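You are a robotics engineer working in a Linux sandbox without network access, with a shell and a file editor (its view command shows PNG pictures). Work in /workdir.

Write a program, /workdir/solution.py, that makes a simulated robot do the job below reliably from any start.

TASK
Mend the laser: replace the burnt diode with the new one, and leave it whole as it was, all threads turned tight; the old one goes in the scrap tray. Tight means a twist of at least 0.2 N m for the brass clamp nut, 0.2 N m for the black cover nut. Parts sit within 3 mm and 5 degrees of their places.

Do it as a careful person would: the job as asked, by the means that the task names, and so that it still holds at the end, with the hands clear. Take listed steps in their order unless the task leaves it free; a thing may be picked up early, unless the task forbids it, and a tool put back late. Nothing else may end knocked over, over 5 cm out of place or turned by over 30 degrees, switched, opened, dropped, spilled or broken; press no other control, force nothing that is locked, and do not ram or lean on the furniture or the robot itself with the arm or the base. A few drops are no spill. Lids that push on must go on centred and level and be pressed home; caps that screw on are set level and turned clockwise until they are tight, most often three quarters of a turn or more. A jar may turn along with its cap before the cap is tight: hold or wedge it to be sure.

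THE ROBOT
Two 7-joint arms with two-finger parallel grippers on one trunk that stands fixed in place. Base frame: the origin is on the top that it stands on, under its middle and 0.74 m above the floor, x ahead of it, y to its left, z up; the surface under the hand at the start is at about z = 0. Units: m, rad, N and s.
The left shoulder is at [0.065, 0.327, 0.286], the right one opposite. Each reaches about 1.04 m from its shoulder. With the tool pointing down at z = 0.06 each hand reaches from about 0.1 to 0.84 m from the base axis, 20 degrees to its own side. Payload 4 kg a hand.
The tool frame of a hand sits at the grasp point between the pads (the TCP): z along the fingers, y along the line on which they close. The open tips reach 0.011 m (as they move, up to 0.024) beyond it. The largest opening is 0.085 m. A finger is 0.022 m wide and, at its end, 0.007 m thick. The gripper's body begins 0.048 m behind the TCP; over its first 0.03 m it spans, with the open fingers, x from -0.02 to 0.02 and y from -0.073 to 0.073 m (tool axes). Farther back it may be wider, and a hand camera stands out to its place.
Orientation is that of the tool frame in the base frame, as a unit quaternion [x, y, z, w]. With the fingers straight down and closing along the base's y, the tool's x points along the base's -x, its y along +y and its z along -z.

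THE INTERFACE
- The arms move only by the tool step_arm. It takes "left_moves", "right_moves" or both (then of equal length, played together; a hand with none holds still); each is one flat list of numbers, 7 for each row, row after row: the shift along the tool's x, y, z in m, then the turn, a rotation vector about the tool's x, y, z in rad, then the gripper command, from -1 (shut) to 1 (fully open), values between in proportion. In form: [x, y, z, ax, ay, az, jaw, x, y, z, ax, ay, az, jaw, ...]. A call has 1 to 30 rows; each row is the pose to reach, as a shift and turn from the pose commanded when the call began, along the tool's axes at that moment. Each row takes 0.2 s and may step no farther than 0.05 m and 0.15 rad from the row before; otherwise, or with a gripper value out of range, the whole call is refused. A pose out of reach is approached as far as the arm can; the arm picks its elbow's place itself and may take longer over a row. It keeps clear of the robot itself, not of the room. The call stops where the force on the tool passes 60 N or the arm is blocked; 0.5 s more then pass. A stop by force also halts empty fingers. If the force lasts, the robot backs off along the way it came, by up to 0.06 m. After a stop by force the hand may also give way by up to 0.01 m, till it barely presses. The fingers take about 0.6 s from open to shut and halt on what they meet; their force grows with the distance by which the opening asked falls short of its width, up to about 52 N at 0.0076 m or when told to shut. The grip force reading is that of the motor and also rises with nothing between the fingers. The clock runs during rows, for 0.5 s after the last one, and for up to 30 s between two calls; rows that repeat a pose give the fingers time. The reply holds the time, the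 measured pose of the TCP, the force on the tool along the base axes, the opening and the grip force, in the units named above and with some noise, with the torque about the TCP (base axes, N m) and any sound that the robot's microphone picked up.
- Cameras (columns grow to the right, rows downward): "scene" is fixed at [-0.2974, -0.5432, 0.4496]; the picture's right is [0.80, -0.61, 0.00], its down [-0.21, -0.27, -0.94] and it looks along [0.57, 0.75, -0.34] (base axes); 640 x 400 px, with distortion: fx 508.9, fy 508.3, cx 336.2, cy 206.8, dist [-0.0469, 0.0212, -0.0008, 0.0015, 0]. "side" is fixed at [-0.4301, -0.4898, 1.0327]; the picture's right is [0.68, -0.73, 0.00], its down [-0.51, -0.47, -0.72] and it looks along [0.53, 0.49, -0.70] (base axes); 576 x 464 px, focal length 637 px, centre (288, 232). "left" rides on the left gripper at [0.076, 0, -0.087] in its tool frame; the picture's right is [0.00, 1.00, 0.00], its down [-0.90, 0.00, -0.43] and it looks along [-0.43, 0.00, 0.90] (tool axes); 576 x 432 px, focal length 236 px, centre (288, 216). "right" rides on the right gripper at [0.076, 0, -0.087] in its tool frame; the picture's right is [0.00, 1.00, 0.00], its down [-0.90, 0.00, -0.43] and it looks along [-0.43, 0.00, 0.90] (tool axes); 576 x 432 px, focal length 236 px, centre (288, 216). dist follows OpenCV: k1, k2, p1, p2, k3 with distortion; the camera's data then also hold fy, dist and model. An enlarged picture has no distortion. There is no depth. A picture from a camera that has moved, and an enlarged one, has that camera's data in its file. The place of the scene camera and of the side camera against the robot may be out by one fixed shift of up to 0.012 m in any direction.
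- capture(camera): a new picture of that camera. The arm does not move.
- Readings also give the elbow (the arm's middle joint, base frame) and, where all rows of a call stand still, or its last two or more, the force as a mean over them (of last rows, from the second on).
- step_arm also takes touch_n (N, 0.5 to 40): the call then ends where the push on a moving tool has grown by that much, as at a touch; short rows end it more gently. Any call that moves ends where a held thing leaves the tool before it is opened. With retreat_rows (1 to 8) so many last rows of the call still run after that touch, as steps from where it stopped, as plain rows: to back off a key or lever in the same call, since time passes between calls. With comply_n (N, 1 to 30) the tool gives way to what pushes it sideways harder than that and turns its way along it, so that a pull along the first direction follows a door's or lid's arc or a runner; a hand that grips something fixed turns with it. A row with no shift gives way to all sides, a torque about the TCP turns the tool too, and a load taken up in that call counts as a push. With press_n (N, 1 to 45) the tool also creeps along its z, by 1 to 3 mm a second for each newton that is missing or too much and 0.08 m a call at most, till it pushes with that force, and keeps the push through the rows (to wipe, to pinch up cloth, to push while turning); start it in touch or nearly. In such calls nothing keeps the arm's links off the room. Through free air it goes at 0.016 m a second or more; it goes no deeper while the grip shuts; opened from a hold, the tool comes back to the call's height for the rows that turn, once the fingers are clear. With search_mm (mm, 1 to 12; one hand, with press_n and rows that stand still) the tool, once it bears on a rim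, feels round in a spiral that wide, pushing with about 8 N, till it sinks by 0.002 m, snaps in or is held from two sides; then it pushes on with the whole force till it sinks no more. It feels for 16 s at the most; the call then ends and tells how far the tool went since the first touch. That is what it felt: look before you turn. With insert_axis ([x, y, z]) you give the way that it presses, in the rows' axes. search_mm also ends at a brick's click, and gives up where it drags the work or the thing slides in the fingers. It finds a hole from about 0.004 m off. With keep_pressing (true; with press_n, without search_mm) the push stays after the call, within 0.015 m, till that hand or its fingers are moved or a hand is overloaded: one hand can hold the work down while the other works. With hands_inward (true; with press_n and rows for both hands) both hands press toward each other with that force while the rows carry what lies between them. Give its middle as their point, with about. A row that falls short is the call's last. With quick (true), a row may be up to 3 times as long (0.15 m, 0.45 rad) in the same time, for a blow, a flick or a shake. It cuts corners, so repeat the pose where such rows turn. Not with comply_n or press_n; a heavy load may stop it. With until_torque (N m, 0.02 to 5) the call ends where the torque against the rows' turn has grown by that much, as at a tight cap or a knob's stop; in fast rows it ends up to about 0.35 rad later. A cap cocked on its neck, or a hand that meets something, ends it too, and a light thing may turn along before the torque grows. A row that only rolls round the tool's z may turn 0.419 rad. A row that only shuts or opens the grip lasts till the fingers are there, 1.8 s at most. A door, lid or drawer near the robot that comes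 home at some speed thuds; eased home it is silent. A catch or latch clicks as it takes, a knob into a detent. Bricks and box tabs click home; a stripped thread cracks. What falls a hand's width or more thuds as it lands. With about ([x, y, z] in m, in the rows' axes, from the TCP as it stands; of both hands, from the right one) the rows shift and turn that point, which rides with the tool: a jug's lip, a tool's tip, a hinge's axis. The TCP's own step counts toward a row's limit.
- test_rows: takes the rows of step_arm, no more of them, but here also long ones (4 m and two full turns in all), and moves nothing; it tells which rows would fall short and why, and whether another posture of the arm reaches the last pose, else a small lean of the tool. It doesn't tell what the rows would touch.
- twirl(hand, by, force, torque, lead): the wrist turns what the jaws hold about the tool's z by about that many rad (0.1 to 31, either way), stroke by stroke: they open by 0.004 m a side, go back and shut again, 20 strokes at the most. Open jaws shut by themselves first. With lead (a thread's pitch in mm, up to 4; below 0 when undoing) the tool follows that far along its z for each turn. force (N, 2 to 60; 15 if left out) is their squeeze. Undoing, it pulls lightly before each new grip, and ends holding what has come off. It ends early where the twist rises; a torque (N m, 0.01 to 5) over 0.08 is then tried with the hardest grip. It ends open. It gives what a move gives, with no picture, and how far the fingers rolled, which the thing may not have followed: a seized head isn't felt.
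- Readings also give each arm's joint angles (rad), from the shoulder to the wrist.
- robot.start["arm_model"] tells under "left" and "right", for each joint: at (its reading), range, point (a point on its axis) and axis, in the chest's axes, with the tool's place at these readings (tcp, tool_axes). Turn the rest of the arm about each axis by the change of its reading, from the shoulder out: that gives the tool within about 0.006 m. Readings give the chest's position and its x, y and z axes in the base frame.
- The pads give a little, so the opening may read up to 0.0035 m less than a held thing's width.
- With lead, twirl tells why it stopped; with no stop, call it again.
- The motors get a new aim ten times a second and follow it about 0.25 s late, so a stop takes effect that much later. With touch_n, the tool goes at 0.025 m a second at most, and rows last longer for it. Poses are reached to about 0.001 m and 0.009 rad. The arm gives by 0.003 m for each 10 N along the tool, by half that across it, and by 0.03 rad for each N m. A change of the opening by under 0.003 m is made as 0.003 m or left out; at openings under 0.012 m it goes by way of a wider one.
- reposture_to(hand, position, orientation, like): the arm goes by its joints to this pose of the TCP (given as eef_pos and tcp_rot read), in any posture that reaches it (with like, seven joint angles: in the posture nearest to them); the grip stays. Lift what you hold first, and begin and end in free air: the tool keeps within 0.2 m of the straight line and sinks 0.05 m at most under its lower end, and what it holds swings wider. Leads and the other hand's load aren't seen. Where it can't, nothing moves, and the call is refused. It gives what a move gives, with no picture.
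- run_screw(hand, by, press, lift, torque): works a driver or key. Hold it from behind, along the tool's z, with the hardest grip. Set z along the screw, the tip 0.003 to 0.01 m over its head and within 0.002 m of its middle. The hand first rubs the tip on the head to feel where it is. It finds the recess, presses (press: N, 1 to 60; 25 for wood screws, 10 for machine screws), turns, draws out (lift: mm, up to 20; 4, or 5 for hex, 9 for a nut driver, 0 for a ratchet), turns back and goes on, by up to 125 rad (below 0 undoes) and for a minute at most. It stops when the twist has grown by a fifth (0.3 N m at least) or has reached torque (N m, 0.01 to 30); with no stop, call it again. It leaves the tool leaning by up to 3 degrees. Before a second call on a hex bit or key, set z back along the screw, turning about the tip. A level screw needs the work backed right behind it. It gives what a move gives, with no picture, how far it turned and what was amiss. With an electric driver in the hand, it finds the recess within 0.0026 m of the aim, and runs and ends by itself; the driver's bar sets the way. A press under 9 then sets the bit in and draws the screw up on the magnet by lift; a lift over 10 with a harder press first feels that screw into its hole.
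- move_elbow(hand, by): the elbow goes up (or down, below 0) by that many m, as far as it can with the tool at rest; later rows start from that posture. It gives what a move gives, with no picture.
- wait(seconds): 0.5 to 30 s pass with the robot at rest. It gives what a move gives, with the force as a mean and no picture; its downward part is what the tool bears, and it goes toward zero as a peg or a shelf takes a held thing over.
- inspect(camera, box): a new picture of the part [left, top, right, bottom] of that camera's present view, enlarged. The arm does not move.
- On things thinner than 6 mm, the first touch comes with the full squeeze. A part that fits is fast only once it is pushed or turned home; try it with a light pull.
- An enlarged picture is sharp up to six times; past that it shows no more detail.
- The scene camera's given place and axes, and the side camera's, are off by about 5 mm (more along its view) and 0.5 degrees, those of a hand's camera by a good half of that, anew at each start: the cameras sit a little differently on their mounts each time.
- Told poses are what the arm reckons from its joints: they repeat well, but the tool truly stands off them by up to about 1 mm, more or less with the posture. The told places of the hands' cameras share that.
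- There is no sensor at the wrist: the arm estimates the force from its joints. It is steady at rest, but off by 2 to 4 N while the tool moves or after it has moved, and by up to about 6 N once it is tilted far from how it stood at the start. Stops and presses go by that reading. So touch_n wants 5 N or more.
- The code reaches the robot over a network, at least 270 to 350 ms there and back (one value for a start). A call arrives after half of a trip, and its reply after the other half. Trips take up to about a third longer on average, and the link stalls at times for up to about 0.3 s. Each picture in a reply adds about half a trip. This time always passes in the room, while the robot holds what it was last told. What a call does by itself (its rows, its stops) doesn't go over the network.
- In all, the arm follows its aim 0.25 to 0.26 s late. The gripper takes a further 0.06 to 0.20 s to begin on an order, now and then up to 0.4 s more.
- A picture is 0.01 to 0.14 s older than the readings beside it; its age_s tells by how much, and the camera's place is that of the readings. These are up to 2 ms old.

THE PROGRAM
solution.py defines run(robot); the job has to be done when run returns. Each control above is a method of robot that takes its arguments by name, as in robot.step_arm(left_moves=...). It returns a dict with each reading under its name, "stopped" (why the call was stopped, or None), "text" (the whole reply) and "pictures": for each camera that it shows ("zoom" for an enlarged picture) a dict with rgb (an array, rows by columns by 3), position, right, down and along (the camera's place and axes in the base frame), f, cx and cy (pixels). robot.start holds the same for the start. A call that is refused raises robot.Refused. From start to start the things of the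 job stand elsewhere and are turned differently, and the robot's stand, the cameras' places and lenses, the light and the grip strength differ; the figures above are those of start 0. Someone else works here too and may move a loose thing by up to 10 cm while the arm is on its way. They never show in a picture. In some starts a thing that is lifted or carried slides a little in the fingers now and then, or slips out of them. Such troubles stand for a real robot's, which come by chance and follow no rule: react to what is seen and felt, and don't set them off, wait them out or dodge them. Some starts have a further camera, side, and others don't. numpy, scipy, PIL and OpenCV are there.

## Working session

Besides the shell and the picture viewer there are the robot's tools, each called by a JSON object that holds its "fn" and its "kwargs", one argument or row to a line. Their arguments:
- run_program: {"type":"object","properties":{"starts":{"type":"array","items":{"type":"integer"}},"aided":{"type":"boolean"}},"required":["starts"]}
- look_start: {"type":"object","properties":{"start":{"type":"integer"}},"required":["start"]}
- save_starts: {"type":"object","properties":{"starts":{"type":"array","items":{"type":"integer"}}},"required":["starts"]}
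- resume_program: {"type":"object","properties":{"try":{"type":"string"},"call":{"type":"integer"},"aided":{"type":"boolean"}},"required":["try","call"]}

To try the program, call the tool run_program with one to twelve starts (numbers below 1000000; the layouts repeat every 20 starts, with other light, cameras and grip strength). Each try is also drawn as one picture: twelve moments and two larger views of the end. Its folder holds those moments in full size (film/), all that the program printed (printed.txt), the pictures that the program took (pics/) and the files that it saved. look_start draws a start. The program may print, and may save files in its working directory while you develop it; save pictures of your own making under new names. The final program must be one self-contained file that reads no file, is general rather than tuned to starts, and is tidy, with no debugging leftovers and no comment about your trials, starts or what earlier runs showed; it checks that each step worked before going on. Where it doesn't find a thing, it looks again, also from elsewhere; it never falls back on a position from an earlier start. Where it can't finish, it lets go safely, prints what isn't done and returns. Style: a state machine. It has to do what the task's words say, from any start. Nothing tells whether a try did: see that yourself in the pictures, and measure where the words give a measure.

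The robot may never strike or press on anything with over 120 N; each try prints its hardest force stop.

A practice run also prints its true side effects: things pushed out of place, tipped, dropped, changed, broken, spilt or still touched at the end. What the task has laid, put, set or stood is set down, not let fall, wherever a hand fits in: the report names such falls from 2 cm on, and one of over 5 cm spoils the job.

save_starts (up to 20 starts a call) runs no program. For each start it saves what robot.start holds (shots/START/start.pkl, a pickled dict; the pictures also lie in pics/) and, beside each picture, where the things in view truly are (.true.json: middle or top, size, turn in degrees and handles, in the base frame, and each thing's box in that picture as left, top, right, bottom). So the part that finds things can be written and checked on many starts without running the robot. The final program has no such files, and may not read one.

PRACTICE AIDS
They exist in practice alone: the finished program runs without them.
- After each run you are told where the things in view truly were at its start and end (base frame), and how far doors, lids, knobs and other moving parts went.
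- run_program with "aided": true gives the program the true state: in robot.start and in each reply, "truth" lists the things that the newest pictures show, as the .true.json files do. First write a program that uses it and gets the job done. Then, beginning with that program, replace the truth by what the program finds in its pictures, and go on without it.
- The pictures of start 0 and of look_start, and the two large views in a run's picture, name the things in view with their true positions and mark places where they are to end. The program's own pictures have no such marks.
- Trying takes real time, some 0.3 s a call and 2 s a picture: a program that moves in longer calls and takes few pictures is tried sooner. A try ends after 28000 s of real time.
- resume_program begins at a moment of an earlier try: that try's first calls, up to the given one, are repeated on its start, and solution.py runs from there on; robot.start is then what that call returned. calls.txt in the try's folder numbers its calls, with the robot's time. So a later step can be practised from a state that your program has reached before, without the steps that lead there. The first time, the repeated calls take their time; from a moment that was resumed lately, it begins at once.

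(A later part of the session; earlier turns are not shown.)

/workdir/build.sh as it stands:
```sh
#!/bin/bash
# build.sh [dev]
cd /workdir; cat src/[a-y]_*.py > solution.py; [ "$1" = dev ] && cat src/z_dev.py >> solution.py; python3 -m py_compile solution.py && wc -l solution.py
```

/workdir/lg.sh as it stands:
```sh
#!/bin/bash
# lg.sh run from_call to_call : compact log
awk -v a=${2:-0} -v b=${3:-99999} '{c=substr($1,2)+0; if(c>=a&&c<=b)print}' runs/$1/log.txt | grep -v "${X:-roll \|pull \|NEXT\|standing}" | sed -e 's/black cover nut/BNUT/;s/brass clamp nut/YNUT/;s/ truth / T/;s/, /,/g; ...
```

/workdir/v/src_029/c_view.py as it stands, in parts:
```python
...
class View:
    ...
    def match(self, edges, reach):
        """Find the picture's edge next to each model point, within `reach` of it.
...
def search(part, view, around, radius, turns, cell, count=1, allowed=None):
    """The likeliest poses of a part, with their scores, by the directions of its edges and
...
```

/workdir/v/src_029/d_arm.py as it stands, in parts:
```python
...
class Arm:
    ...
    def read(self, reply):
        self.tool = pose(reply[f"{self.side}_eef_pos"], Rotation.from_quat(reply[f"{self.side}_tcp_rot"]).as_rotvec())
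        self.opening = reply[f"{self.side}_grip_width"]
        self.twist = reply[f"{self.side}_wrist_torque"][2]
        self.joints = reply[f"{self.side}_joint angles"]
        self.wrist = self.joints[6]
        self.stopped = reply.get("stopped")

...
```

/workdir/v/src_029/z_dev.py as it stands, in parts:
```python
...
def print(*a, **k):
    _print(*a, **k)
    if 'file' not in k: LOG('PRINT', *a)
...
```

```bash
cd /workdir && for r in runs/031_start*; do echo -n "$r: "; grep TURN_TIGHT $r/log.txt | awk '{printf "%s ", $NF}'; echo; done; grep -n "SCRAP" runs/031_start59/log.txt | cut -c1-120; n=$(grep -m1 "SCRAP" runs/031_start59/log.txt | cut -c2-4); X="roll \|pull \|NEXT" C=190 ./lg.sh 031_start59 $n $((n+75)) | head -50
```

```text
runs/031_start40: 0.420 0.363 0.371 
runs/031_start41: 0.410 0.422 0.417 
runs/031_start42: 0.019 0.382 0.146 0.341 -0.031 0.392 
runs/031_start43: 0.349 0.383 0.348 
runs/031_start45: 0.247 0.340 0.477 0.354 
runs/031_start46: 0.241 0.463 0.417 0.034 0.451 
runs/031_start47: 0.387 0.376 0.292 0.192 0.267 0.409 
runs/031_start48: 0.353 0.502 0.214 0.407 
runs/031_start49: 0.247 0.343 0.417 0.348 
runs/031_start50: 0.313 0.318 0.317 
runs/031_start54: 0.315 0.377 0.402 
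runs/031_start59: 0.276 0.358 0.322 
171:[398 763] SCRAP burnt diode at (278.0,180.8,83.3|y-90.5 t155.0) w 0.0159
183:[426 807] SCRAP burnt diode at (278.1,182.0,103.1|y-89.9 t155.0) w 0.0159
[398 763] SCRAP burnt diode (278.0,180.8,83.3|y-90.5 t155.0) w 0.0159
[400 765]     stop row 5 the held thing left the tool; the commanded pose is no [0.2791,0.1633,0.1642] w 0.0 [1.3,1.2,1.5] [-0.24,0.29,0.15]
[400 765] PRINT scrap: stopped in row 5 (right hand): the held thing left the tool; the commanded pose is now the measured one
[402 768] FIND burnt diode (278.9,163.4,165.0|y-100.4 t154.9) w 0.0
[410 770]   locate#[47] burnt diode (277.5,186.9,43.3|y-0.1 t0.9) up [ 0.   -0.02  1.  ] mid [277.5 186.9  43.3] max 0.89 1.6s T[0.278,0.186,0.042] -90.0 117
[416 784]   locate#[52,53] burnt diode (277.8,186.4,41.6|y-0.2 t1.1) up [-0.   -0.02  1.  ] mid [277.8 186.4  41.6] max 0.91 3.7s T[0.278,0.186,0.042] -90.0 117
[416 784] GRASP burnt diode (278.2,186.4,160.9|y-9.8 t179.7) w 0.0
[416 784]   standing (277.7,186.6,42.0|y0.1 t0.0) moved [-0.1406  0.1779  0.3618] [0.95]
[417 784]   grip (277.7,181.8,62.9|y-89.9 t155.0) lean 25 w 0.0156 o 0.0240 mountable True put 0.13 0.1s
[421 798]   see#54 burnt diode (277.9,187.0,43.8|t0.1) off(0.1,1.2,1.8|t0.1) [0.89] T[0.278,0.186,0.042] -90.0 117
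[421 798]   standing (277.9,187.0,42.0|t0.0) moved [-0.0308 -0.0739 -1.7503] [0.76]
[425 804] LIFT burnt diode (277.9,182.4,63.4|y-89.9 t155.0) w 0.0159
[426 807] SCRAP burnt diode (278.1,182.0,103.1|y-89.9 t155.0) w 0.0159
[430 816]   see#55 scrap tray (93.7,-164.2,-6.2|y-51.8 t2.2)  [0.88] T[0.092,-0.163,0.013] -52.0 0
[432 819]   held#56 burnt diode change(-0.2,-0.1,1.0|y0.2 t1.9) vs nominal(-0.2,-0.5,0.5|y0.2 t1.9) [0.89] w 0.0159
[439 828]   sink 0.5 lateral [0.6192 0.365 ] [1.2,3.2,1.9]
[441 831]   set_down (95.2,-158.3,4.0|y28.4 t0.0) True sure True tool (100.3,-155.3,67.6|y28.4 t153.2) place (95.9,-157.9,12.6|y118.6 t0.5) q [0.182,1.005,-1.246,2.334,0.749,0.92,1.641]
[441 831] CHECK burnt diode (100.3,-155.3,67.6|y28.4 t153.2) w 0.0244
[442 831]   see#57 burnt diode (95.8,-157.4,11.4|y118.9 t0.5)  [0.92] T[0.096,-0.157,0.012] 29.0 115
[442 831] FIND new diode (100.3,-155.3,67.6|y28.4 t153.2) w 0.0244
[447 845]   see#58 new diode (255.0,-59.4,7.4|y-113.2 t0.5)  [0.81] T[0.255,-0.06,0.008] 157.0 0
[447 845] GRASP new diode (256.0,-60.0,160.2|y156.9 t179.6) w 0.0244
[447 845]   standing (255.1,-59.4,7.9|y-113.2 t0.0) moved [ 0.1567 -0.0496  0.5039] [0.81]
[448 845]   grip (250.7,-57.5,28.9|y156.8 t155.0) lean 25 w 0.0156 o 0.0240 mountable True put 0.13 0.1s
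[452 851]   see#59 new diode (255.2,-59.6,7.4|y-113.5 t0.3)  [0.87] T[0.255,-0.06,0.008] 157.0 0
[452 851]   standing (255.2,-59.7,7.9|y-113.6 t0.0) moved [ 0.0779 -0.0585  0.5926] [0.86]
[456 858] LIFT new diode (250.8,-57.7,29.1|y156.3 t155.0) w 0.0159
[457 860] FIT new diode (251.3,-57.1,48.8|y156.2 t155.0) w 0.0159
[459 865]   held#60 new diode change(-0.0,0.1,-0.4|y0.1 t0.6) vs nominal(-0.0,-0.1,-0.4|y0.1 t0.6) [0.93] w 0.0156
[462 871]   held#61 new diode change(-0.0,0.0,0.1|y-0.1 t1.1) vs nominal(-0.1,-0.0,-0.4|t0.9) [0.94] w 0.0156
```

View /workdir/runs/031_start59/film.png

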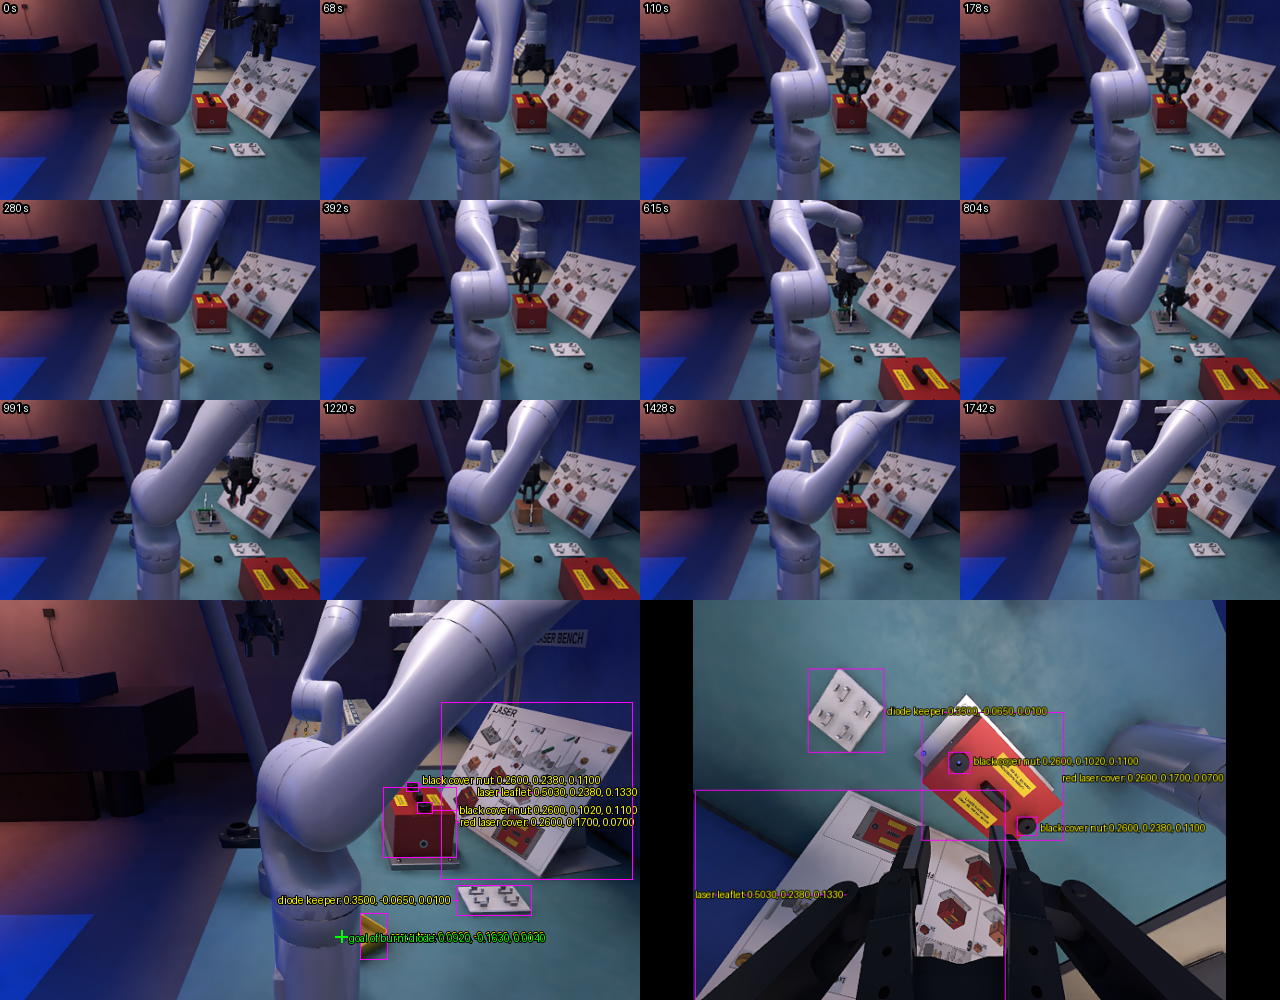

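```bash
cd /workdir && n=$(grep -m1 "FIT clamp bar" runs/031_start42/log.txt | cut -c2-4); X="roll \|pull \|NEXT" C=170 ./lg.sh 031_start42 $((n-15)) $((n+200)) | head -64
```

```text
[488 872] CHECK new diode (227.0,230.9,99.2|y-90.8 t155.1) w 0.024
[489 872]   see#47 new diode (227.0,235.8,43.0|y0.2 t0.6) off(-0.5,0.3,1.0|y0.3 t0.6) [0.92] T[0.227,0.236,0.043] -90.0 45
[489 872] FIND clamp bar (227.0,230.9,99.2|y-90.8 t155.1) w 0.024
[492 878]   see#48 clamp bar (375.1,-117.6,0.2|y-90.1 t0.0)  [0.97] T[0.375,-0.121,0.005] 180.0 0
[492 878] GRASP clamp bar (375.6,-120.4,158.8|y-90.1 t179.9) w 0.024
[492 878]   standing (375.1,-117.7,0.0|y-90.1 t0.0) moved [-0.0342 -0.0378 -0.1581] [0.96]
[493 878]   grip (375.1,-107.7,26.0|y-90.1 t180.0) lean -0 w 0.0157 o 0.0230 mountable True put 0.00 0.1s
[497 884]   see#49 clamp bar (375.2,-117.5,-0.1|y-90.1 t0.1)  [0.96] T[0.375,-0.121,0.005] 180.0 0
[497 884]   standing (375.2,-117.4,0.0|y-90.1 t0.0) moved [-0.0113  0.0606  0.1155] [0.95]
[501 890] LIFT clamp bar (375.1,-107.1,25.8|y-90.2 t179.9) w 0.0156
[502 893] FIT clamp bar (374.9,-107.1,55.5|y-90.2 t179.9) w 0.0156
[504 899]   held#50 clamp bar change(-0.1,0.2,2.3|y0.1 t0.8) vs nominal(-0.3,0.2,2.2|y0.1 t0.7) [0.97] w 0.0156
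[507 904]   held#51 clamp bar change(0.0,-0.0,0.1|y0.1 t0.0) vs nominal(-0.3,0.2,2.3|y0.2 t1.1) [0.95] w 0.0156
[529 928]   sink 3.0 lateral [-0.3907  0.174 ] [-4.4,-0.3,1.2]
[531 930]   held#52 clamp bar change(0.0,-0.0,-0.0|t0.0) vs nominal(-0.3,0.2,2.3|y0.2 t0.8) [0.96] w 0.0156
[549 950]   sink 3.0 lateral [0.1102 0.6704] [0.0,0.8,1.9]
[551 952]   held#53 clamp bar change(0.0,-0.0,-0.1|y0.1 t0.0) vs nominal(-0.2,0.2,2.2|y0.2 t0.0) [0.96] w 0.0156
[559 961]   sink 18.6 lateral [-0.284  -0.2658] [-2.7,-1.2,3.5]
[561 962]   held#54 clamp bar change(0.0,0.0,0.0|t0.0) vs nominal(-0.2,0.2,2.3|y0.2 t0.0) [0.96] w 0.0156
[580 983]   sink 7.7 lateral [-0.3011  0.8441] [-2.4,3.3,2.1]
[582 985]   held#55 clamp bar change(0.0,0.1,-0.1|y-0.1 t0.0) vs nominal(-0.1,0.3,2.2|y0.1 t0.0) [0.95] w 0.0156
[597 1002]   sink 7.5 lateral [-0.3193  0.1197] [-2.9,1.2,-1.8]
[599 1003]   held#56 clamp bar change(0.0,-0.0,-0.0|t0.0) vs nominal(-0.1,0.2,2.2|y0.1 t0.0) [0.95] w 0.0156
[611 1017]   sink 18.2 lateral [-1.3476 -0.1869] [-3.2,1.3,-2.1]
[612 1018] PRINT fit: the clamp bar does not go home
[613 1020] PARK clamp bar (189.4,236.0,98.7|y-0.5 t179.0) w 0.0156
[617 1029]   held#57 clamp bar change(0.0,0.1,-0.1|y-0.1 t0.0) vs nominal(-0.1,0.3,2.1|t0.0) [0.92] w 0.0156
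[624 1038]   sink 0.5 lateral [0.0141 0.1591] [-1.6,-0.3,2.1]
[626 1041]   set_down (400.0,-115.0,0.0|y-90.0 t0.0) True sure True tool (399.4,-102.0,59.9|y-90.1 t179.3) place (400.1,-111.7,1.9|y-90.0 t0.0) q [0.007,0.808,-0.887,1.95
[626 1041] FIND clamp bar (399.4,-102.0,59.9|y-90.1 t179.3) w 0.0235
[629 1043]   see#58 clamp bar (399.3,-113.0,0.5|y-90.1 t0.0)  [0.93] T[0.4,-0.116,0.005] 180.0 0
[629 1043] GRASP clamp bar (400.2,-115.2,160.6|y-89.9 t179.8) w 0.0231
[629 1043]   standing (399.3,-113.1,0.0|y-90.1 t0.0) moved [-0.0426 -0.1722 -0.5265] [0.95]
[630 1043]   grip (399.3,-103.1,26.0|y-90.1 t180.0) lean -0 w 0.0157 o 0.0230 mountable True put 0.00 0.1s
[634 1048]   see#59 clamp bar (399.5,-113.0,0.1|y-90.2 t0.0)  [0.99] T[0.4,-0.116,0.005] 180.0 0
[634 1048]   standing (399.5,-113.1,0.0|y-90.2 t0.0) moved [-0.003  -0.0346 -0.0573] [0.99]
[639 1056] LIFT clamp bar (399.8,-102.8,26.2|y-90.2 t179.7) w 0.0161
[640 1058] FIT clamp bar (399.8,-103.2,55.2|y-90.2 t179.9) w 0.0161
[642 1064]   held#60 clamp bar change(-0.0,0.3,-0.2|y-0.1 t0.6) vs nominal(0.4,0.3,-0.4|y-0.1 t0.6) [0.96] w 0.0161
[645 1069]   held#61 clamp bar change(-0.0,-0.0,-0.0|t0.8) vs nominal(0.4,0.3,-0.4|t0.6) [0.95] w 0.0161
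[664 1090]   sink 1.3 lateral [ 0.1583 -0.0367] [2.2,2.2,0.7]
[666 1093] CHECK clamp bar (188.2,235.3,113.0|y-0.3 t179.8) w 0.0229
[667 1093]   see#62 clamp bar (197.7,235.4,51.4|y-1.1 t0.6) off(-0.7,-0.7,1.4|y-1.1 t0.6) [0.91] T[0.202,0.236,0.055] -91.0 4
[667 1093] FIND YNUT (188.2,235.3,113.0|y-0.3 t179.8) w 0.0229
[670 1098]   see#63 YNUT (229.8,-115.2,0.7|y-89.8 t0.5)  [0.95] T[0.23,-0.115,0.008] -44.0 0
[670 1098] GRASP YNUT (229.9,-115.6,160.6|y-90.2 t179.8) w 0.0229
[670 1098]   standing (229.8,-115.7,0.0|y-89.8 t0.0) moved [ 0.0087 -0.4129 -0.6944] [0.95]
[671 1098]   grip (229.8,-115.7,28.5|y-90.0 t180.0) lean -0 w 0.0256 o 0.0350 mountable True put 0.00 0.1s
[675 1104]   see#64 YNUT (230.3,-115.6,-0.4|y-89.8 t0.5)  [0.99] T[0.23,-0.115,0.008] -44.0 0
[675 1104]   standing (230.3,-115.5,0.0|y-89.8 t0.0) moved [-0.0351  0.1212  0.4069] [0.99]
[679 1110] LIFT YNUT (230.6,-115.6,28.6|y-90.0 t179.9) w 0.0253
[680 1112] FIT YNUT (230.9,-115.0,49.0|y-90.0 t179.9) w 0.0253
[682 1116]   held#65 YNUT change(-0.2,0.2,0.6|t0.0) vs nominal(-0.2,0.2,0.5|t0.0) [0.99] w 0.0253
[685 1121]   held#66 YNUT change(-0.0,0.0,-0.0|t0.0) vs nominal(-0.2,0.2,0.5|t0.0) [1.0] w 0.0253
[694 1131]   sink 0.6 lateral [0.1558 0.3221] [-1.0,0.6,0.2]
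[694 1131] TIGHTEN YNUT (198.9,236.5,93.6|y-100.2 t178.8) w 0.0253
```

```bash
cd /workdir && grep PRINT runs/031_start45/log.txt | cut -c1-100; n=$(grep -m1 "no longer there" runs/031_start45/log.txt | cut -c2-4); X="roll \|pull \|NEXT\|locate.*None" C=180 ./lg.sh 031_start45 $((n-8)) $((n+110)) | head -64
```

```text
[207 426] PRINT park: stopped in row 5 (right hand): the held thing left the tool; the commanded pos
[428 809] PRINT grasp: the new diode is no longer there
[466 882] PRINT park: the new diode cannot be set down here
[469 885] PRINT park: stopped in row 2 (right hand): the held thing left the tool; the commanded pos
[998 1796] PRINT the laser is mended
[998 1796] PRINT time 1796.0 calls 998 pics 100 cpu 49
[420 796]   see#47 burnt diode (116.0,-177.6,11.1|y161.0 t0.0)  [0.93] T[0.116,-0.178,0.012] 71.0 34
[420 796] FIND new diode (114.3,-172.5,67.8|y71.0 t154.6) w 0.0239
[423 802]   see#48 new diode (228.9,-140.6,7.5|y122.9 t1.9)  [0.85] T[0.229,-0.141,0.008] 33.0 0
[423 802] GRASP new diode (229.4,-143.9,159.6|y31.3 t179.8) w 0.0239
[423 802]   standing (228.7,-140.7,7.9|y122.8 t0.0) moved [-0.1799 -0.1235  0.4548] [0.94]
[424 802]   grip (232.7,-138.1,28.9|y32.8 t155.0) lean 25 w 0.0156 o 0.0240 mountable True put 0.13 0.1s
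[428 809]   see#49 new diode None guess (228.7,-140.7,7.9|y122.8 t0.0)  [0.0,0.0,0.0,0.0] T[0.192,-0.073,0.008] -72.0 179
[428 809] PRINT grasp: the new diode is no longer there
[430 814] FIND new diode (233.1,-137.8,165.5|y32.7 t155.1) w 0.0239
[439 824]   locate#[51] new diode (191.9,-73.9,7.1|y18.4 t0.6) up [ 0.   -0.01  1.  ] mid [191.9 -73.9   7.1] max 0.88 1.9s T[0.192,-0.073,0.008] -72.0 179
[445 840]   locate#[56,57] new diode (191.9,-73.9,7.6|y17.6 t3.9) up [0.01 0.07 1.  ] mid [191.9 -73.9   7.6] max 0.98 3.5s T[0.192,-0.073,0.008] -72.0 179
[445 840] GRASP new diode (191.8,-73.7,159.7|y-9.6 t179.7) w 0.0239
[445 840]   standing (191.9,-73.8,7.9|y17.6 t0.0) moved [-0.0569  0.0748  0.3675] [0.7]
[446 840]     test row 4 (row 4: joint 4 at its end (1 is at the shoulder); short by 0.083 m and 0.0 rad; no clear posture reaches the last pose from here; it d
[447 840]     test row 4 (row 4: joint 4 at its end (1 is at the shoulder); short by 0.083 m and 0.0 rad; no clear posture reaches the last pose from here; it d
[448 840]   grip (191.9,-73.8,26.0|y-72.4 t180.0) lean -0 w 0.0156 o 0.0246 mountable False put 0.00 3.2s
[452 858]   see#58 new diode (191.7,-73.5,8.2|y18.3 t0.3)  [0.9] T[0.192,-0.073,0.008] -72.0 179
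[452 858]   standing (191.8,-73.6,7.9|y18.2 t0.0) moved [ 0.0502 -0.1403 -0.2229] [0.85]
[456 864] LIFT new diode (191.6,-73.8,25.7|y-71.8 t179.8) w 0.016
[457 867] PARK new diode (191.8,-73.1,66.3|y-71.8 t179.6) w 0.016
[461 875]   held#59 new diode change(-0.2,0.1,0.0|y-0.1 t1.5) vs nominal(-0.2,2.6,4.6|y-0.2 t23.5) [1.0] w 0.016
[463 879]     stop row 5 the force on the tool changed by as much as was asked; [0.4901,-0.1907,0.034] w 0.0141 [-1.1,-2.0,3.5] [0.25,0.05,-0.07]
[466 882]   sink 8.1 lateral [ 0.4267 -0.1765] [0.2,-1.6,3.9]
[466 882]   set_down (490.0,-190.0,0.0|y-90.0 t0.0) False sure False tool (490.6,-190.4,34.0|y-90.3 t178.6) place (191.8,-73.6,7.9|y18.2 t0.0) q [0.766,0.813,0.728,1.861,-0.801,0.7
[466 882] PRINT park: the new diode cannot be set down here
[467 883] PARK new diode (490.6,-190.4,34.0|y-90.3 t178.6) w 0.0141
[469 885]     stop row 2 the held thing left the tool; the commanded pose is no [0.4897,-0.1899,0.0765] w 0.0 [0.1,-1.0,-0.1] [0.17,0.07,-0.33]
[469 885] PRINT park: stopped in row 2 (right hand): the held thing left the tool; the commanded pose is now the measured one
[471 889] FIND new diode (489.8,-190.1,165.5|y-90.2 t178.6) w 0.0
[478 892]   locate#[61] new diode (491.6,-197.0,7.5|y-0.7 t0.2) up [ 0. -0.  1.] mid [ 491.6 -197.     7.5] max 0.98 1.5s T[0.492,-0.197,0.008] -91.0 178
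[485 911]   locate#[65,66] new diode (491.6,-196.4,8.8|y-0.6 t0.4) up [-0.   -0.01  1.  ] mid [ 491.6 -196.4    8.8] max 0.95 3.0s T[0.492,-0.197,0.008] -91.0 178
[485 911] GRASP new diode (491.6,-197.3,159.7|y-10.1 t179.7) w 0.0
[485 911]   standing (491.9,-196.4,7.9|y-0.5 t0.0) moved [ 0.3258  0.0049 -0.8717] [0.9]
[486 911]   grip (491.9,-201.2,28.9|y-90.5 t155.0) lean 25 w 0.0156 o 0.0240 mountable True put 0.13 0.2s
[491 933]   see#67 new diode (491.5,-196.9,7.4|y-0.6 t0.3)  [0.94] T[0.492,-0.197,0.008] -91.0 178
[491 933]   standing (491.5,-196.7,7.9|y-0.6 t0.0) moved [-0.0045  0.1457  0.5524] [0.93]
[497 941] LIFT new diode (491.2,-201.3,28.8|y-90.4 t154.8) w 0.016
[498 944] FIT new diode (491.4,-201.1,69.8|y-90.4 t154.8) w 0.016
[500 950]   held#68 new diode change(-0.2,0.0,0.8|y0.4 t0.0) vs nominal(-0.2,-0.2,0.7|y0.4 t0.0) [0.96] w 0.016
[503 956]   held#69 new diode change(-0.1,0.0,0.0|y-0.3 t0.0) vs nominal(-0.2,-0.1,0.8|y0.1 t0.0) [0.97] w 0.016
[519 975]   sink 0.3 lateral [0.1483 0.3375] [-1.0,-0.2,3.5]
[521 978] CHECK new diode (277.7,130.6,96.7|y-90.3 t155.1) w 0.0243
[522 978]   see#70 new diode (277.2,135.4,41.4|y-0.2 t0.0) off(-0.1,0.1,-0.6|t0.0) [0.93] T[0.278,0.136,0.042] -90.0 175
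[522 978] FIND clamp bar (277.7,130.6,96.7|y-90.3 t155.1) w 0.0243
[525 983]   see#71 clamp bar (305.8,-221.0,-5.6|y-89.8 t1.0)  [0.78] T[0.306,-0.221,0.005] 180.0 0
[525 983] GRASP clamp bar (305.4,-220.3,160.9|y-90.0 t179.7) w 0.0243
[525 983]   standing (305.7,-217.9,0.0|y-89.5 t0.0) moved [-0.0444  3.1623  5.6377] [0.72]
[526 983]   grip (305.6,-207.9,26.0|y-89.5 t180.0) lean -0 w 0.0157 o 0.0230 mountable True put 0.00 0.1s
[530 989]   see#72 clamp bar (305.6,-217.7,-0.0|y-90.1 t0.3)  [0.98] T[0.306,-0.221,0.005] 180.0 0
[530 989]   standing (305.5,-217.6,0.0|y-90.1 t0.0) moved [-0.0246  0.0432  0.0476] [0.98]
[534 996] LIFT clamp bar (305.7,-207.9,25.7|y-90.0 t179.7) w 0.016
[535 998] FIT clamp bar (305.4,-208.0,55.7|y-90.0 t179.8) w 0.016
[537 1003]   held#73 clamp bar change(0.0,-0.2,-0.2|t0.9) vs nominal(0.1,-0.2,-0.1|t1.0) [0.96] w 0.016
```

```bash
cd /workdir && python3 - <<'E'
import re,glob
for r in sorted(glob.glob('runs/03[01]_start*')+glob.glob('runs/02[67]_start*')):
    L=open(r+'/log.txt').read().split('\n'); st=None
    las=[l for l in L if '  laser ' in l]
    lx=re.search(r'laser \(([-\d.]+),([-\d.]+)',las[0]).groups() if las else None
    for i,l in enumerate(L):
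        m=re.match(r'\[\d+ \d+\] ([A-Z]{3,}) (.*) at (\(.*?\|)',l)
        if m and m.group(1)!='PRINT': st=m.groups()
        if 'held thing left' in l and 'PRINT' not in l:
            pos=re.search(r'\[([-\d., ]+)\] w',l).group(1)
            nxt=[k for k in L[i:] if 'locate#' in k and ',' in k.split(']')[1] and 'None' not in k][:1]
            print(r[5:],lx,st[0],st[1],st[2],re.search(r'row \d+',l).group(0),pos,'->',re.search(r'\(.*?\)',nxt[0]).group(0) if nxt else None)
E
n=$(grep -m1 "red cover is not in" runs/031_start47/log.txt | cut -c2-4); X="roll \|pull \|NEXT\|locate.*None" C=180 ./lg.sh 031_start47 $((n-8)) $((n+40)) | head -24
```

```text
[245 450]   see#26 red cover (210.2,219.8,13.7|y-0.1 t0.4) off(-0.0,-0.3,-0.3|t0.4) [0.98] T[0.21,0.22,0.07] -90.0 0
[245 450]   standing (210.2,220.3,14.0|t0.0) moved [0.0215 0.4768 0.2833] [0.93]
[249 456] LIFT red cover (210.1,220.3,129.8|y-90.0 t179.8) w 0.0139
[250 458] PARK red cover (209.9,220.5,149.0|y-89.9 t179.8) w 0.0139
[253 467]     stop row 7 the held thing left the tool; the commanded pose is no [0.325,-0.2793,0.1567] w 0.0 [0.7,-1.4,0.5] [0.06,0.12,0.22]
[253 467] PRINT park: the red cover is not in the fingers
[254 468]     stop row 1 the held thing left the tool; the commanded pose is no [0.325,-0.2793,0.1566] w 0.0 [0.6,-1.5,0.5] [0.07,0.1,0.2]
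[255 469] FIND red cover (325.0,-279.1,164.7|y-89.8 t179.4) w 0.0
[262 471]   locate#[28] red cover (325.5,-281.7,-0.1|y-1.5 t0.6) up [ 0.   -0.01  1.  ] mid [ 325.4 -281.2   55.4] max 1.0 0.1s T[0.325,-0.28,0.056] -91.0 0
[268 481]   locate#[32,33] red cover (325.2,-280.7,0.2|y-1.5 t0.4) up [ 0.   -0.01  1.  ] mid [ 325.2 -280.3   55.7] max 1.0 0.3s T[0.325,-0.28,0.056] -91.0 0
[268 481] GRASP red cover (325.6,-281.6,186.3|y-9.8 t179.7) w 0.0
[268 481]   standing (325.3,-280.3,0.0|y-1.5 t0.0) moved [ 0.1573  0.3817 -0.2227] [0.98]
[269 481]   grip (325.3,-280.3,116.0|y-91.5 t180.0) lean -0 w 0.014 o 0.0300 mountable True put 0.00 0.1s
[273 488]   see#34 red cover (324.9,-280.4,-0.2|y-1.5 t0.2)  [1.0] T[0.325,-0.28,0.056] -91.0 0
[273 488]   standing (325.0,-280.1,0.0|y-1.5 t0.0) moved [0.0821 0.3599 0.1523] [0.96]
[279 496] LIFT red cover (324.8,-279.9,116.1|y-91.5 t179.9) w 0.0139
[280 499] PARK red cover (325.2,-279.4,156.3|y-91.5 t179.9) w 0.0139
[284 504]   held#35 red cover change(-0.2,-1.4,0.3|y-0.1 t1.0) vs nominal(-0.2,-0.9,0.1|y-0.1 t0.7) [1.0] w 0.0139
[291 514]   sink -0.3 lateral [ 0.2462 -0.6656] [-0.5,-0.3,-0.8]
[293 516]   set_down (325.0,-280.0,0.0|y-90.0 t0.0) True sure True tool (325.2,-279.3,150.5|y-90.0 t179.5) place (325.2,-280.6,0.1|t0.7) q [-0.255,0.194,-0.508,2.274,0.154,0.698,1.
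[293 516] CHECK red cover (325.2,-279.3,150.5|y-90.0 t179.5) w 0.0304Traceback (most recent call last):
  File "<stdin>", line 10, in <module>
AttributeError: 'NoneType' object has no attribute 'group'
```

```bash
cd /workdir && cat > v/slips.py <<'E'
import re,glob,sys
for r in sorted(sum((glob.glob(f'runs/{a}_start*') for a in sys.argv[1:]),[])):
    L=open(r+'/log.txt').read().split('\n'); st=None
    las=[l for l in L if '  laser ' in l]
    lx=re.search(r'laser \(([-\d.]+),([-\d.]+)',las[0]).groups() if las else None
    for i,l in enumerate(L):
        m=re.match(r'\[\d+ \d+\] ([A-Z]{3,}) (.*) at (\(.*?\|)',l)
        if m and m.group(1)!='PRINT': st=m.groups()
        if 'held thing left' in l and 'PRINT' not in l:
            pos=re.search(r'\[([-\d., ]+)\] w',l)
            if not pos: continue
            nxt=[k for k in L[i:] if re.search(r'locate#\[\d+, \d+\]',k) and 'None' not in k.split('max')[0]][:1]
            print(r[5:],lx,st[0],st[1],st[2],re.search(r'row \d+',l).group(0),pos.group(1),'->',re.search(r'\(.*?\)',nxt[0]).group(0) if nxt else None)
E
python3 v/slips.py 026 027 030 031
```

```text
030_start36 ('309.9', '70.1') FIT heat shield (484.1,-450.0,107.1| row 5 0.4766, -0.4501, 0.2251 -> (485.5,-443.0,0.3|y-4.2 t0.3)
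030_start38 ('309.7', '170.0') LIFT burnt diode (327.5,181.5,63.6| row 5 0.3275, 0.181, 0.0827 -> (327.7,184.5,44.2|y-0.8 t5.0)
031_start40 ('208.9', '120.0') FIT heat shield (479.9,-399.9,107.7| row 3 0.4801, -0.3993, 0.1895 -> (461.7,-391.6,0.4|y10.1 t0.3)
031_start43 ('159.5', '169.8') FIT new diode (149.4,-68.1,49.2| row 23 0.1666, 0.0779, 0.1642 -> (164.2,69.2,21.7|y84.3 t0.1)
031_start43 ('159.5', '169.8') FIT clamp bar (299.6,-151.7,55.4| row 1 0.2993, -0.1521, 0.0619 -> (304.6,-153.8,0.0|y-101.1 t1.3)
031_start45 ('259.6', '119.8') PARK red cover (259.7,120.0,148.9| row 5 0.2615, 0.1056, 0.2516 -> (259.4,119.2,14.1|y0.0 t0.2)
031_start45 ('259.6', '119.8') PARK new diode (490.6,-190.4,34.0| row 2 0.4897, -0.1899, 0.0765 -> (491.6,-196.4,8.8|y-0.6 t0.4)
031_start47 ('210.2', '220.1') PARK red cover (209.9,220.5,149.0| row 7 0.325, -0.2793, 0.1567 -> (325.2,-280.7,0.2|y-1.5 t0.4)
031_start47 ('210.2', '220.1') PARK red cover (209.9,220.5,149.0| row 1 0.325, -0.2793, 0.1566 -> (325.2,-280.7,0.2|y-1.5 t0.4)
031_start47 ('210.2', '220.1') PARK heat shield (210.8,220.0,121.4| row 4 0.2108, 0.2196, 0.2132 -> (209.1,218.1,14.0|y-0.1 t0.4)
031_start47 ('210.2', '220.1') LIFT brass clamp nut (199.0,236.3,97.5| row 9 0.1991, 0.2365, 0.1311 -> (199.2,236.5,64.9|y-0.0 t1.9)
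031_start47 ('210.2', '220.1') FIT heat shield (529.9,-300.1,107.4| row 4 0.5307, -0.3006, 0.2116 -> (547.9,-304.8,-0.1|y34.1 t0.4)
031_start50 ('259.3', '119.9') FIT heat shield (475.3,-400.2,107.4| row 4 0.4748, -0.4002, 0.2203 -> (506.3,-409.4,0.1|y40.0 t0.3)
031_start59 ('260.0', '170.2') PARK black cover nut (261.0,102.0,160.9| row 22 0.3275, -0.1502, 0.1642 -> (290.9,-149.7,0.7|y-0.0 t1.0)
031_start59 ('260.0', '170.2') SCRAP burnt diode (278.0,180.8,83.3| row 5 0.2791, 0.1633, 0.1642 -> (277.8,186.4,41.6|y-0.2 t1.1)
031_start59 ('260.0', '170.2') FIT red cover (325.5,-330.8,134.8| row 5 0.324, -0.314, 0.2508 -> (369.8,-318.4,-0.3|y-21.9 t0.2)
```

```bash
cd /workdir && for s in 030_start26 030_start31 030_start38; do n=$(grep -m1 "no longer there" runs/$s/log.txt | cut -c2-4); X="roll \|pull \|NEXT\|locate.*None\|standing\|grip" C=200 ./lg.sh $s $((n-4)) $((n+22)) | grep "see#\|locate"; done; grep -h "see#.*heat shield" runs/030_start26/log.txt | cut -c1-200; cat v/sv.py
```

```text
[603 1039]   see#56 heat shield None guess (480.8,-400.5,0.0|y15.1 t0.0)  [0.27,0.13,0.26,0.27] T[0.466,-0.321,0.042] -78.0 0
[612 1045]   locate#[58] heat shield (467.4,-322.5,-1.2|y12.2 t1.0) up [ 0.   -0.02  1.  ] mid [ 467.1 -321.8   40.3] max 0.97 0.1s T[0.466,-0.321,0.042] -78.0 0
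[618 1055]   locate#[62,63] heat shield (467.0,-321.3,0.3|y12.2 t0.8) up [ 0.   -0.01  1.  ] mid [ 466.7 -320.8   41.8] max 0.94 0.3s T[0.466,-0.321,0.042] -78.0 0
[623 1064]   see#64 heat shield (467.1,-320.8,0.1|y12.2 t0.1)  [0.91] T[0.466,-0.321,0.042] -78.0 0
[626 1067]   see#58 heat shield None guess (475.2,-350.1,0.0|y15.1 t0.0)  [0.4,0.1,0.41,0.25] T[0.53,-0.348,0.042] -75.0 0
[635 1072]   locate#[60] heat shield (530.6,-348.0,-0.5|y15.2 t0.4) up [ 0.01 -0.01  1.  ] mid [ 530.3 -347.9   41. ] max 0.96 0.1s T[0.53,-0.348,0.042] -75.0 0
[641 1083]   locate#[64,65] heat shield (529.5,-347.4,0.1|y15.1 t0.3) up [-0.  0.  1.] mid [ 529.7 -347.3   41.6] max 0.97 0.3s T[0.53,-0.348,0.042] -75.0 0
[646 1091]   see#66 heat shield (529.7,-347.2,0.1|y15.1 t0.1)  [0.93] T[0.53,-0.348,0.042] -75.0 0
[637 1155]   see#68 heat shield None guess (489.8,-375.1,0.0|y15.0 t0.0)  [0.46,0.17,0.47,0.16] T[0.517,-0.301,0.042] -75.0 0
[645 1162]   locate#[70] heat shield (517.3,-301.0,-0.9|y15.3 t0.3) up [ 0.   -0.01  1.  ] mid [ 517.2 -300.7   40.6] max 0.98 0.1s T[0.517,-0.301,0.042] -75.0 0
[651 1172]   locate#[73,74] heat shield (516.8,-300.8,-0.1|y15.3 t0.5) up [-0.01  0.    1.  ] mid [ 517.2 -300.8   41.4] max 0.95 0.3s T[0.517,-0.301,0.042] -75.0 0
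[656 1181]   see#75 heat shield (517.3,-300.4,-0.1|y15.3 t0.2)  [0.93] T[0.517,-0.301,0.042] -75.0 0
[231 425]   see#23 heat shield (161.1,119.6,14.1|y-0.1 t0.1) off(0.4,-0.2,0.1|y-0.0 t0.1) [0.93] truth [0.16, 0.12, 0.056] -90.0 0
[236 429]   see#24 heat shield (161.2,119.9,14.1|y-0.1 t0.1) off(0.6,0.2,0.1|y-0.0 t0.1) [0.98] truth [0.16, 0.12, 0.056] -90.0 0
[257 460]   see#26 heat shield (481.3,-400.1,0.2|y15.2 t0.0)  [0.89] truth [0.48, -0.4, 0.042] -75.0 0
[598 1034]   see#55 heat shield (480.9,-400.6,0.0|y15.2 t0.0)  [0.9] truth [0.48, -0.4, 0.042] -75.0 0
[603 1039]   see#56 heat shield None guess (480.8,-400.5,0.0|y15.1 t0.0)  [0.27, 0.13, 0.26, 0.27] truth [0.466, -0.321, 0.042] -78.0 0
[623 1064]   see#64 heat shield (467.1,-320.8,0.1|y12.2 t0.1)  [0.91] truth [0.466, -0.321, 0.042] -78.0 0
[655 1109]   see#67 heat shield (161.6,119.7,14.0|y-0.1 t0.7) off(0.4,-0.1,0.0|y-0.0 t0.7) [0.98] truth [0.161, 0.12, 0.056] -90.0 0
# sv.py run n n n ... : montage of saved views with model overlay
exec(open('/workdir/v/vz.py').read())
def lv(run,n):
    d=pickle.load(open(f'/workdir/runs/{run}/views/{n:03d}.pkl','rb')); p=d['pic']; p['rgb']=cv2.imdecode(d['jpg'],1)
    return View(p,d['opening'],d['mount']),d
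if __name__=='__main__' and sys.argv[0].endswith('sv.py'):
    ims=[];labs=[];P=make_parts(); run=None
    for a in sys.argv[1:]:
        if 'start' in a: run=a; continue
        v,d=lv(run,int(a)); E=[]
        if d['part'] and os.environ.get('OV'):
            p=P[d['part'][0]]; T=v.tool@d['held'] if d['held'] is not None else d['places'][d['part'][0]]
            E=[placed(p.edges,T,v)]
        ims.append(draw(v,E,mask=False)); labs.append(f"{run[-3:]} #{a} {d['state']}")
    c=min(len(ims),4 if len(ims)>6 or len(ims)==4 else 3); w=int(os.environ.get('W',440))
    mont(ims,'/workdir/v/a.jpg',c,w,w*3//4,labs)
```

View /workdir/start0/pics/000_left.png

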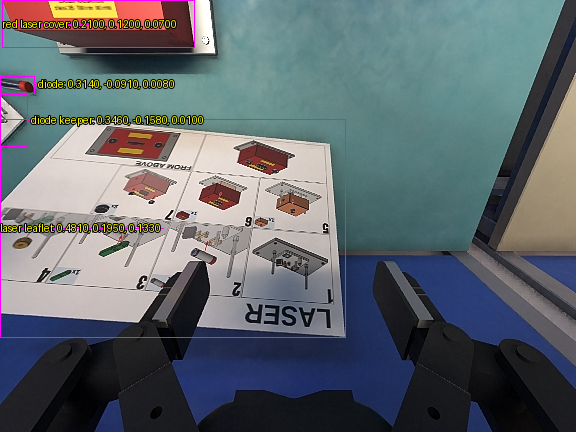

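```bash
cd /workdir && grep -n "locate#\|see#" runs/031_start47/log.txt | grep "cover (\|shield" | grep -v black | cut -c1-110 | head -40; W=480 python3 v/sv.py 031_start47 27 37 38 40 41 46
```

```text
8:[16 29]   see#8 red cover (208.0,221.9,7.3|y-0.0 t0.3)  [0.97] truth [0.21, 0.22, 0.07] -90.0 0
90:[240 446]   see#25 red cover (210.2,219.7,13.6|y-0.1 t0.3) off(-0.1,-0.4,-0.4|y-0.1 t0.3) [1.0] truth [0.21
94:[245 450]   see#26 red cover (210.2,219.8,13.7|y-0.1 t0.4) off(-0.0,-0.3,-0.3|y-0.0 t0.4) [0.98] truth [0.2
102:[262 471]   locate#[28] red cover (325.5,-281.7,-0.1|y-1.5 t0.6) up [ 0.   -0.01  1.  ] mid [ 325.4 -281.2
103:[268 481]   locate#[32, 33] red cover (325.2,-280.7,0.2|y-1.5 t0.4) up [ 0.   -0.01  1.  ] mid [ 325.2 -28
107:[273 488]   see#34 red cover (324.9,-280.4,-0.2|y-1.5 t0.2)  [1.0] truth [0.325, -0.28, 0.056] -91.0 0
115:[294 516]   see#36 red cover (325.8,-280.8,0.2|y-0.0 t0.7)  [1.0] truth [0.326, -0.281, 0.056] -90.0 0
118:[297 522]   see#37 heat shield (210.6,220.5,14.6|y-0.1 t0.1) off(0.4,0.4,0.6|y-0.0 t0.1) [0.97] truth [0.2
122:[302 526]   see#38 heat shield (210.5,220.3,14.7|y-0.1 t0.2) off(0.3,0.1,0.7|y-0.0 t0.2) [0.97] truth [0.2
129:[318 541]   locate#[40] heat shield (208.0,221.3,18.3|y-0.1 t2.3) up [-0.    0.04  1.  ] mid [208.1 219.6 
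130:[324 550]   locate#[44, 45] heat shield (209.1,218.1,14.0|y-0.1 t0.4) up [-0.   -0.01  1.  ] mid [209.1 21
134:[329 559]   see#46 heat shield (209.1,217.8,14.9|y-0.2 t0.7) off(-1.5,-2.1,0.9|y-0.0 t0.7) [0.96] truth [0
142:[349 591]   see#48 heat shield (530.4,-300.2,-0.1|y14.8 t0.0)  [0.87] truth [0.53, -0.3, 0.042] -75.0 0
355:[899 1549]   see#98 heat shield (530.4,-300.5,0.1|y14.7 t0.0)  [0.9] truth [0.53, -0.3, 0.042] -75.0 0
359:[904 1554]   see#99 heat shield (530.4,-300.5,0.1|y14.6 t0.2)  [0.87] truth [0.53, -0.3, 0.042] -75.0 0
366:[920 1569]   locate#[101] heat shield (547.9,-305.2,-0.7|y34.0 t0.4) up [ 0.   -0.01  1.  ] mid [ 547.6 -3
367:[926 1581]   locate#[105, 106] heat shield (547.9,-304.8,-0.1|y34.1 t0.4) up [ 0. -0.  1.] mid [ 547.7 -30
371:[931 1589]   see#107 heat shield (547.8,-304.7,-0.1|y34.0 t0.3)  [0.87] truth [0.547, -0.305, 0.042] -56.0
379:[961 1633]   see#110 heat shield (212.0,220.2,14.4|y0.1 t0.0) off(1.4,0.2,0.4|y0.2 t0.0) [0.99] truth [0.2
383:[971 1642]   locate#[113] red cover (264.8,-278.3,-0.4|y0.5 t0.8) up [ 0.01 -0.01  1.  ] mid [ 264.3 -277.
384:[977 1652]   locate#[117, 118] red cover (264.0,-277.3,0.2|y0.4 t0.2) up [-0. -0.  1.] mid [ 264.1 -277.2 
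388:[982 1658]   see#119 red cover (264.3,-277.2,-0.2|y0.4 t0.2)  [1.0] truth [0.264, -0.277, 0.056] -90.0 0
396:[1012 1703]   see#122 red cover (210.7,220.0,14.0|y0.2 t0.2) off(0.5,-0.3,-0.0|y0.2 t0.2) [0.98] truth [0.
```

View /workdir/v/a.jpg

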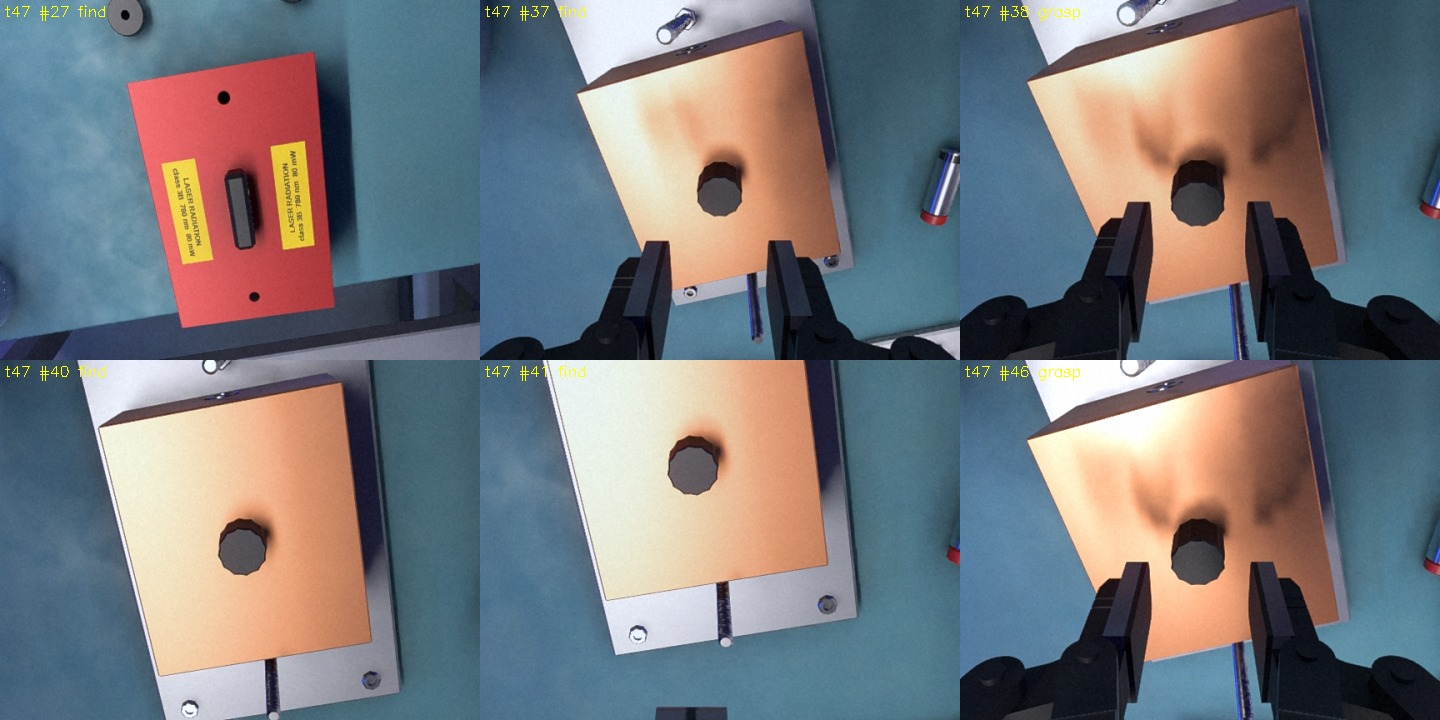

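```bash
cd /workdir && cp -r src v/src_031 && ./build.sh && grep -n "devcfg\|pickle\|open(" solution.py; python3 -m pyflakes solution.py 2>&1 | head; awk 'length>125' solution.py | wc -l
```

```text
1767 solution.py
python3.13: No module named pyflakes
4
```

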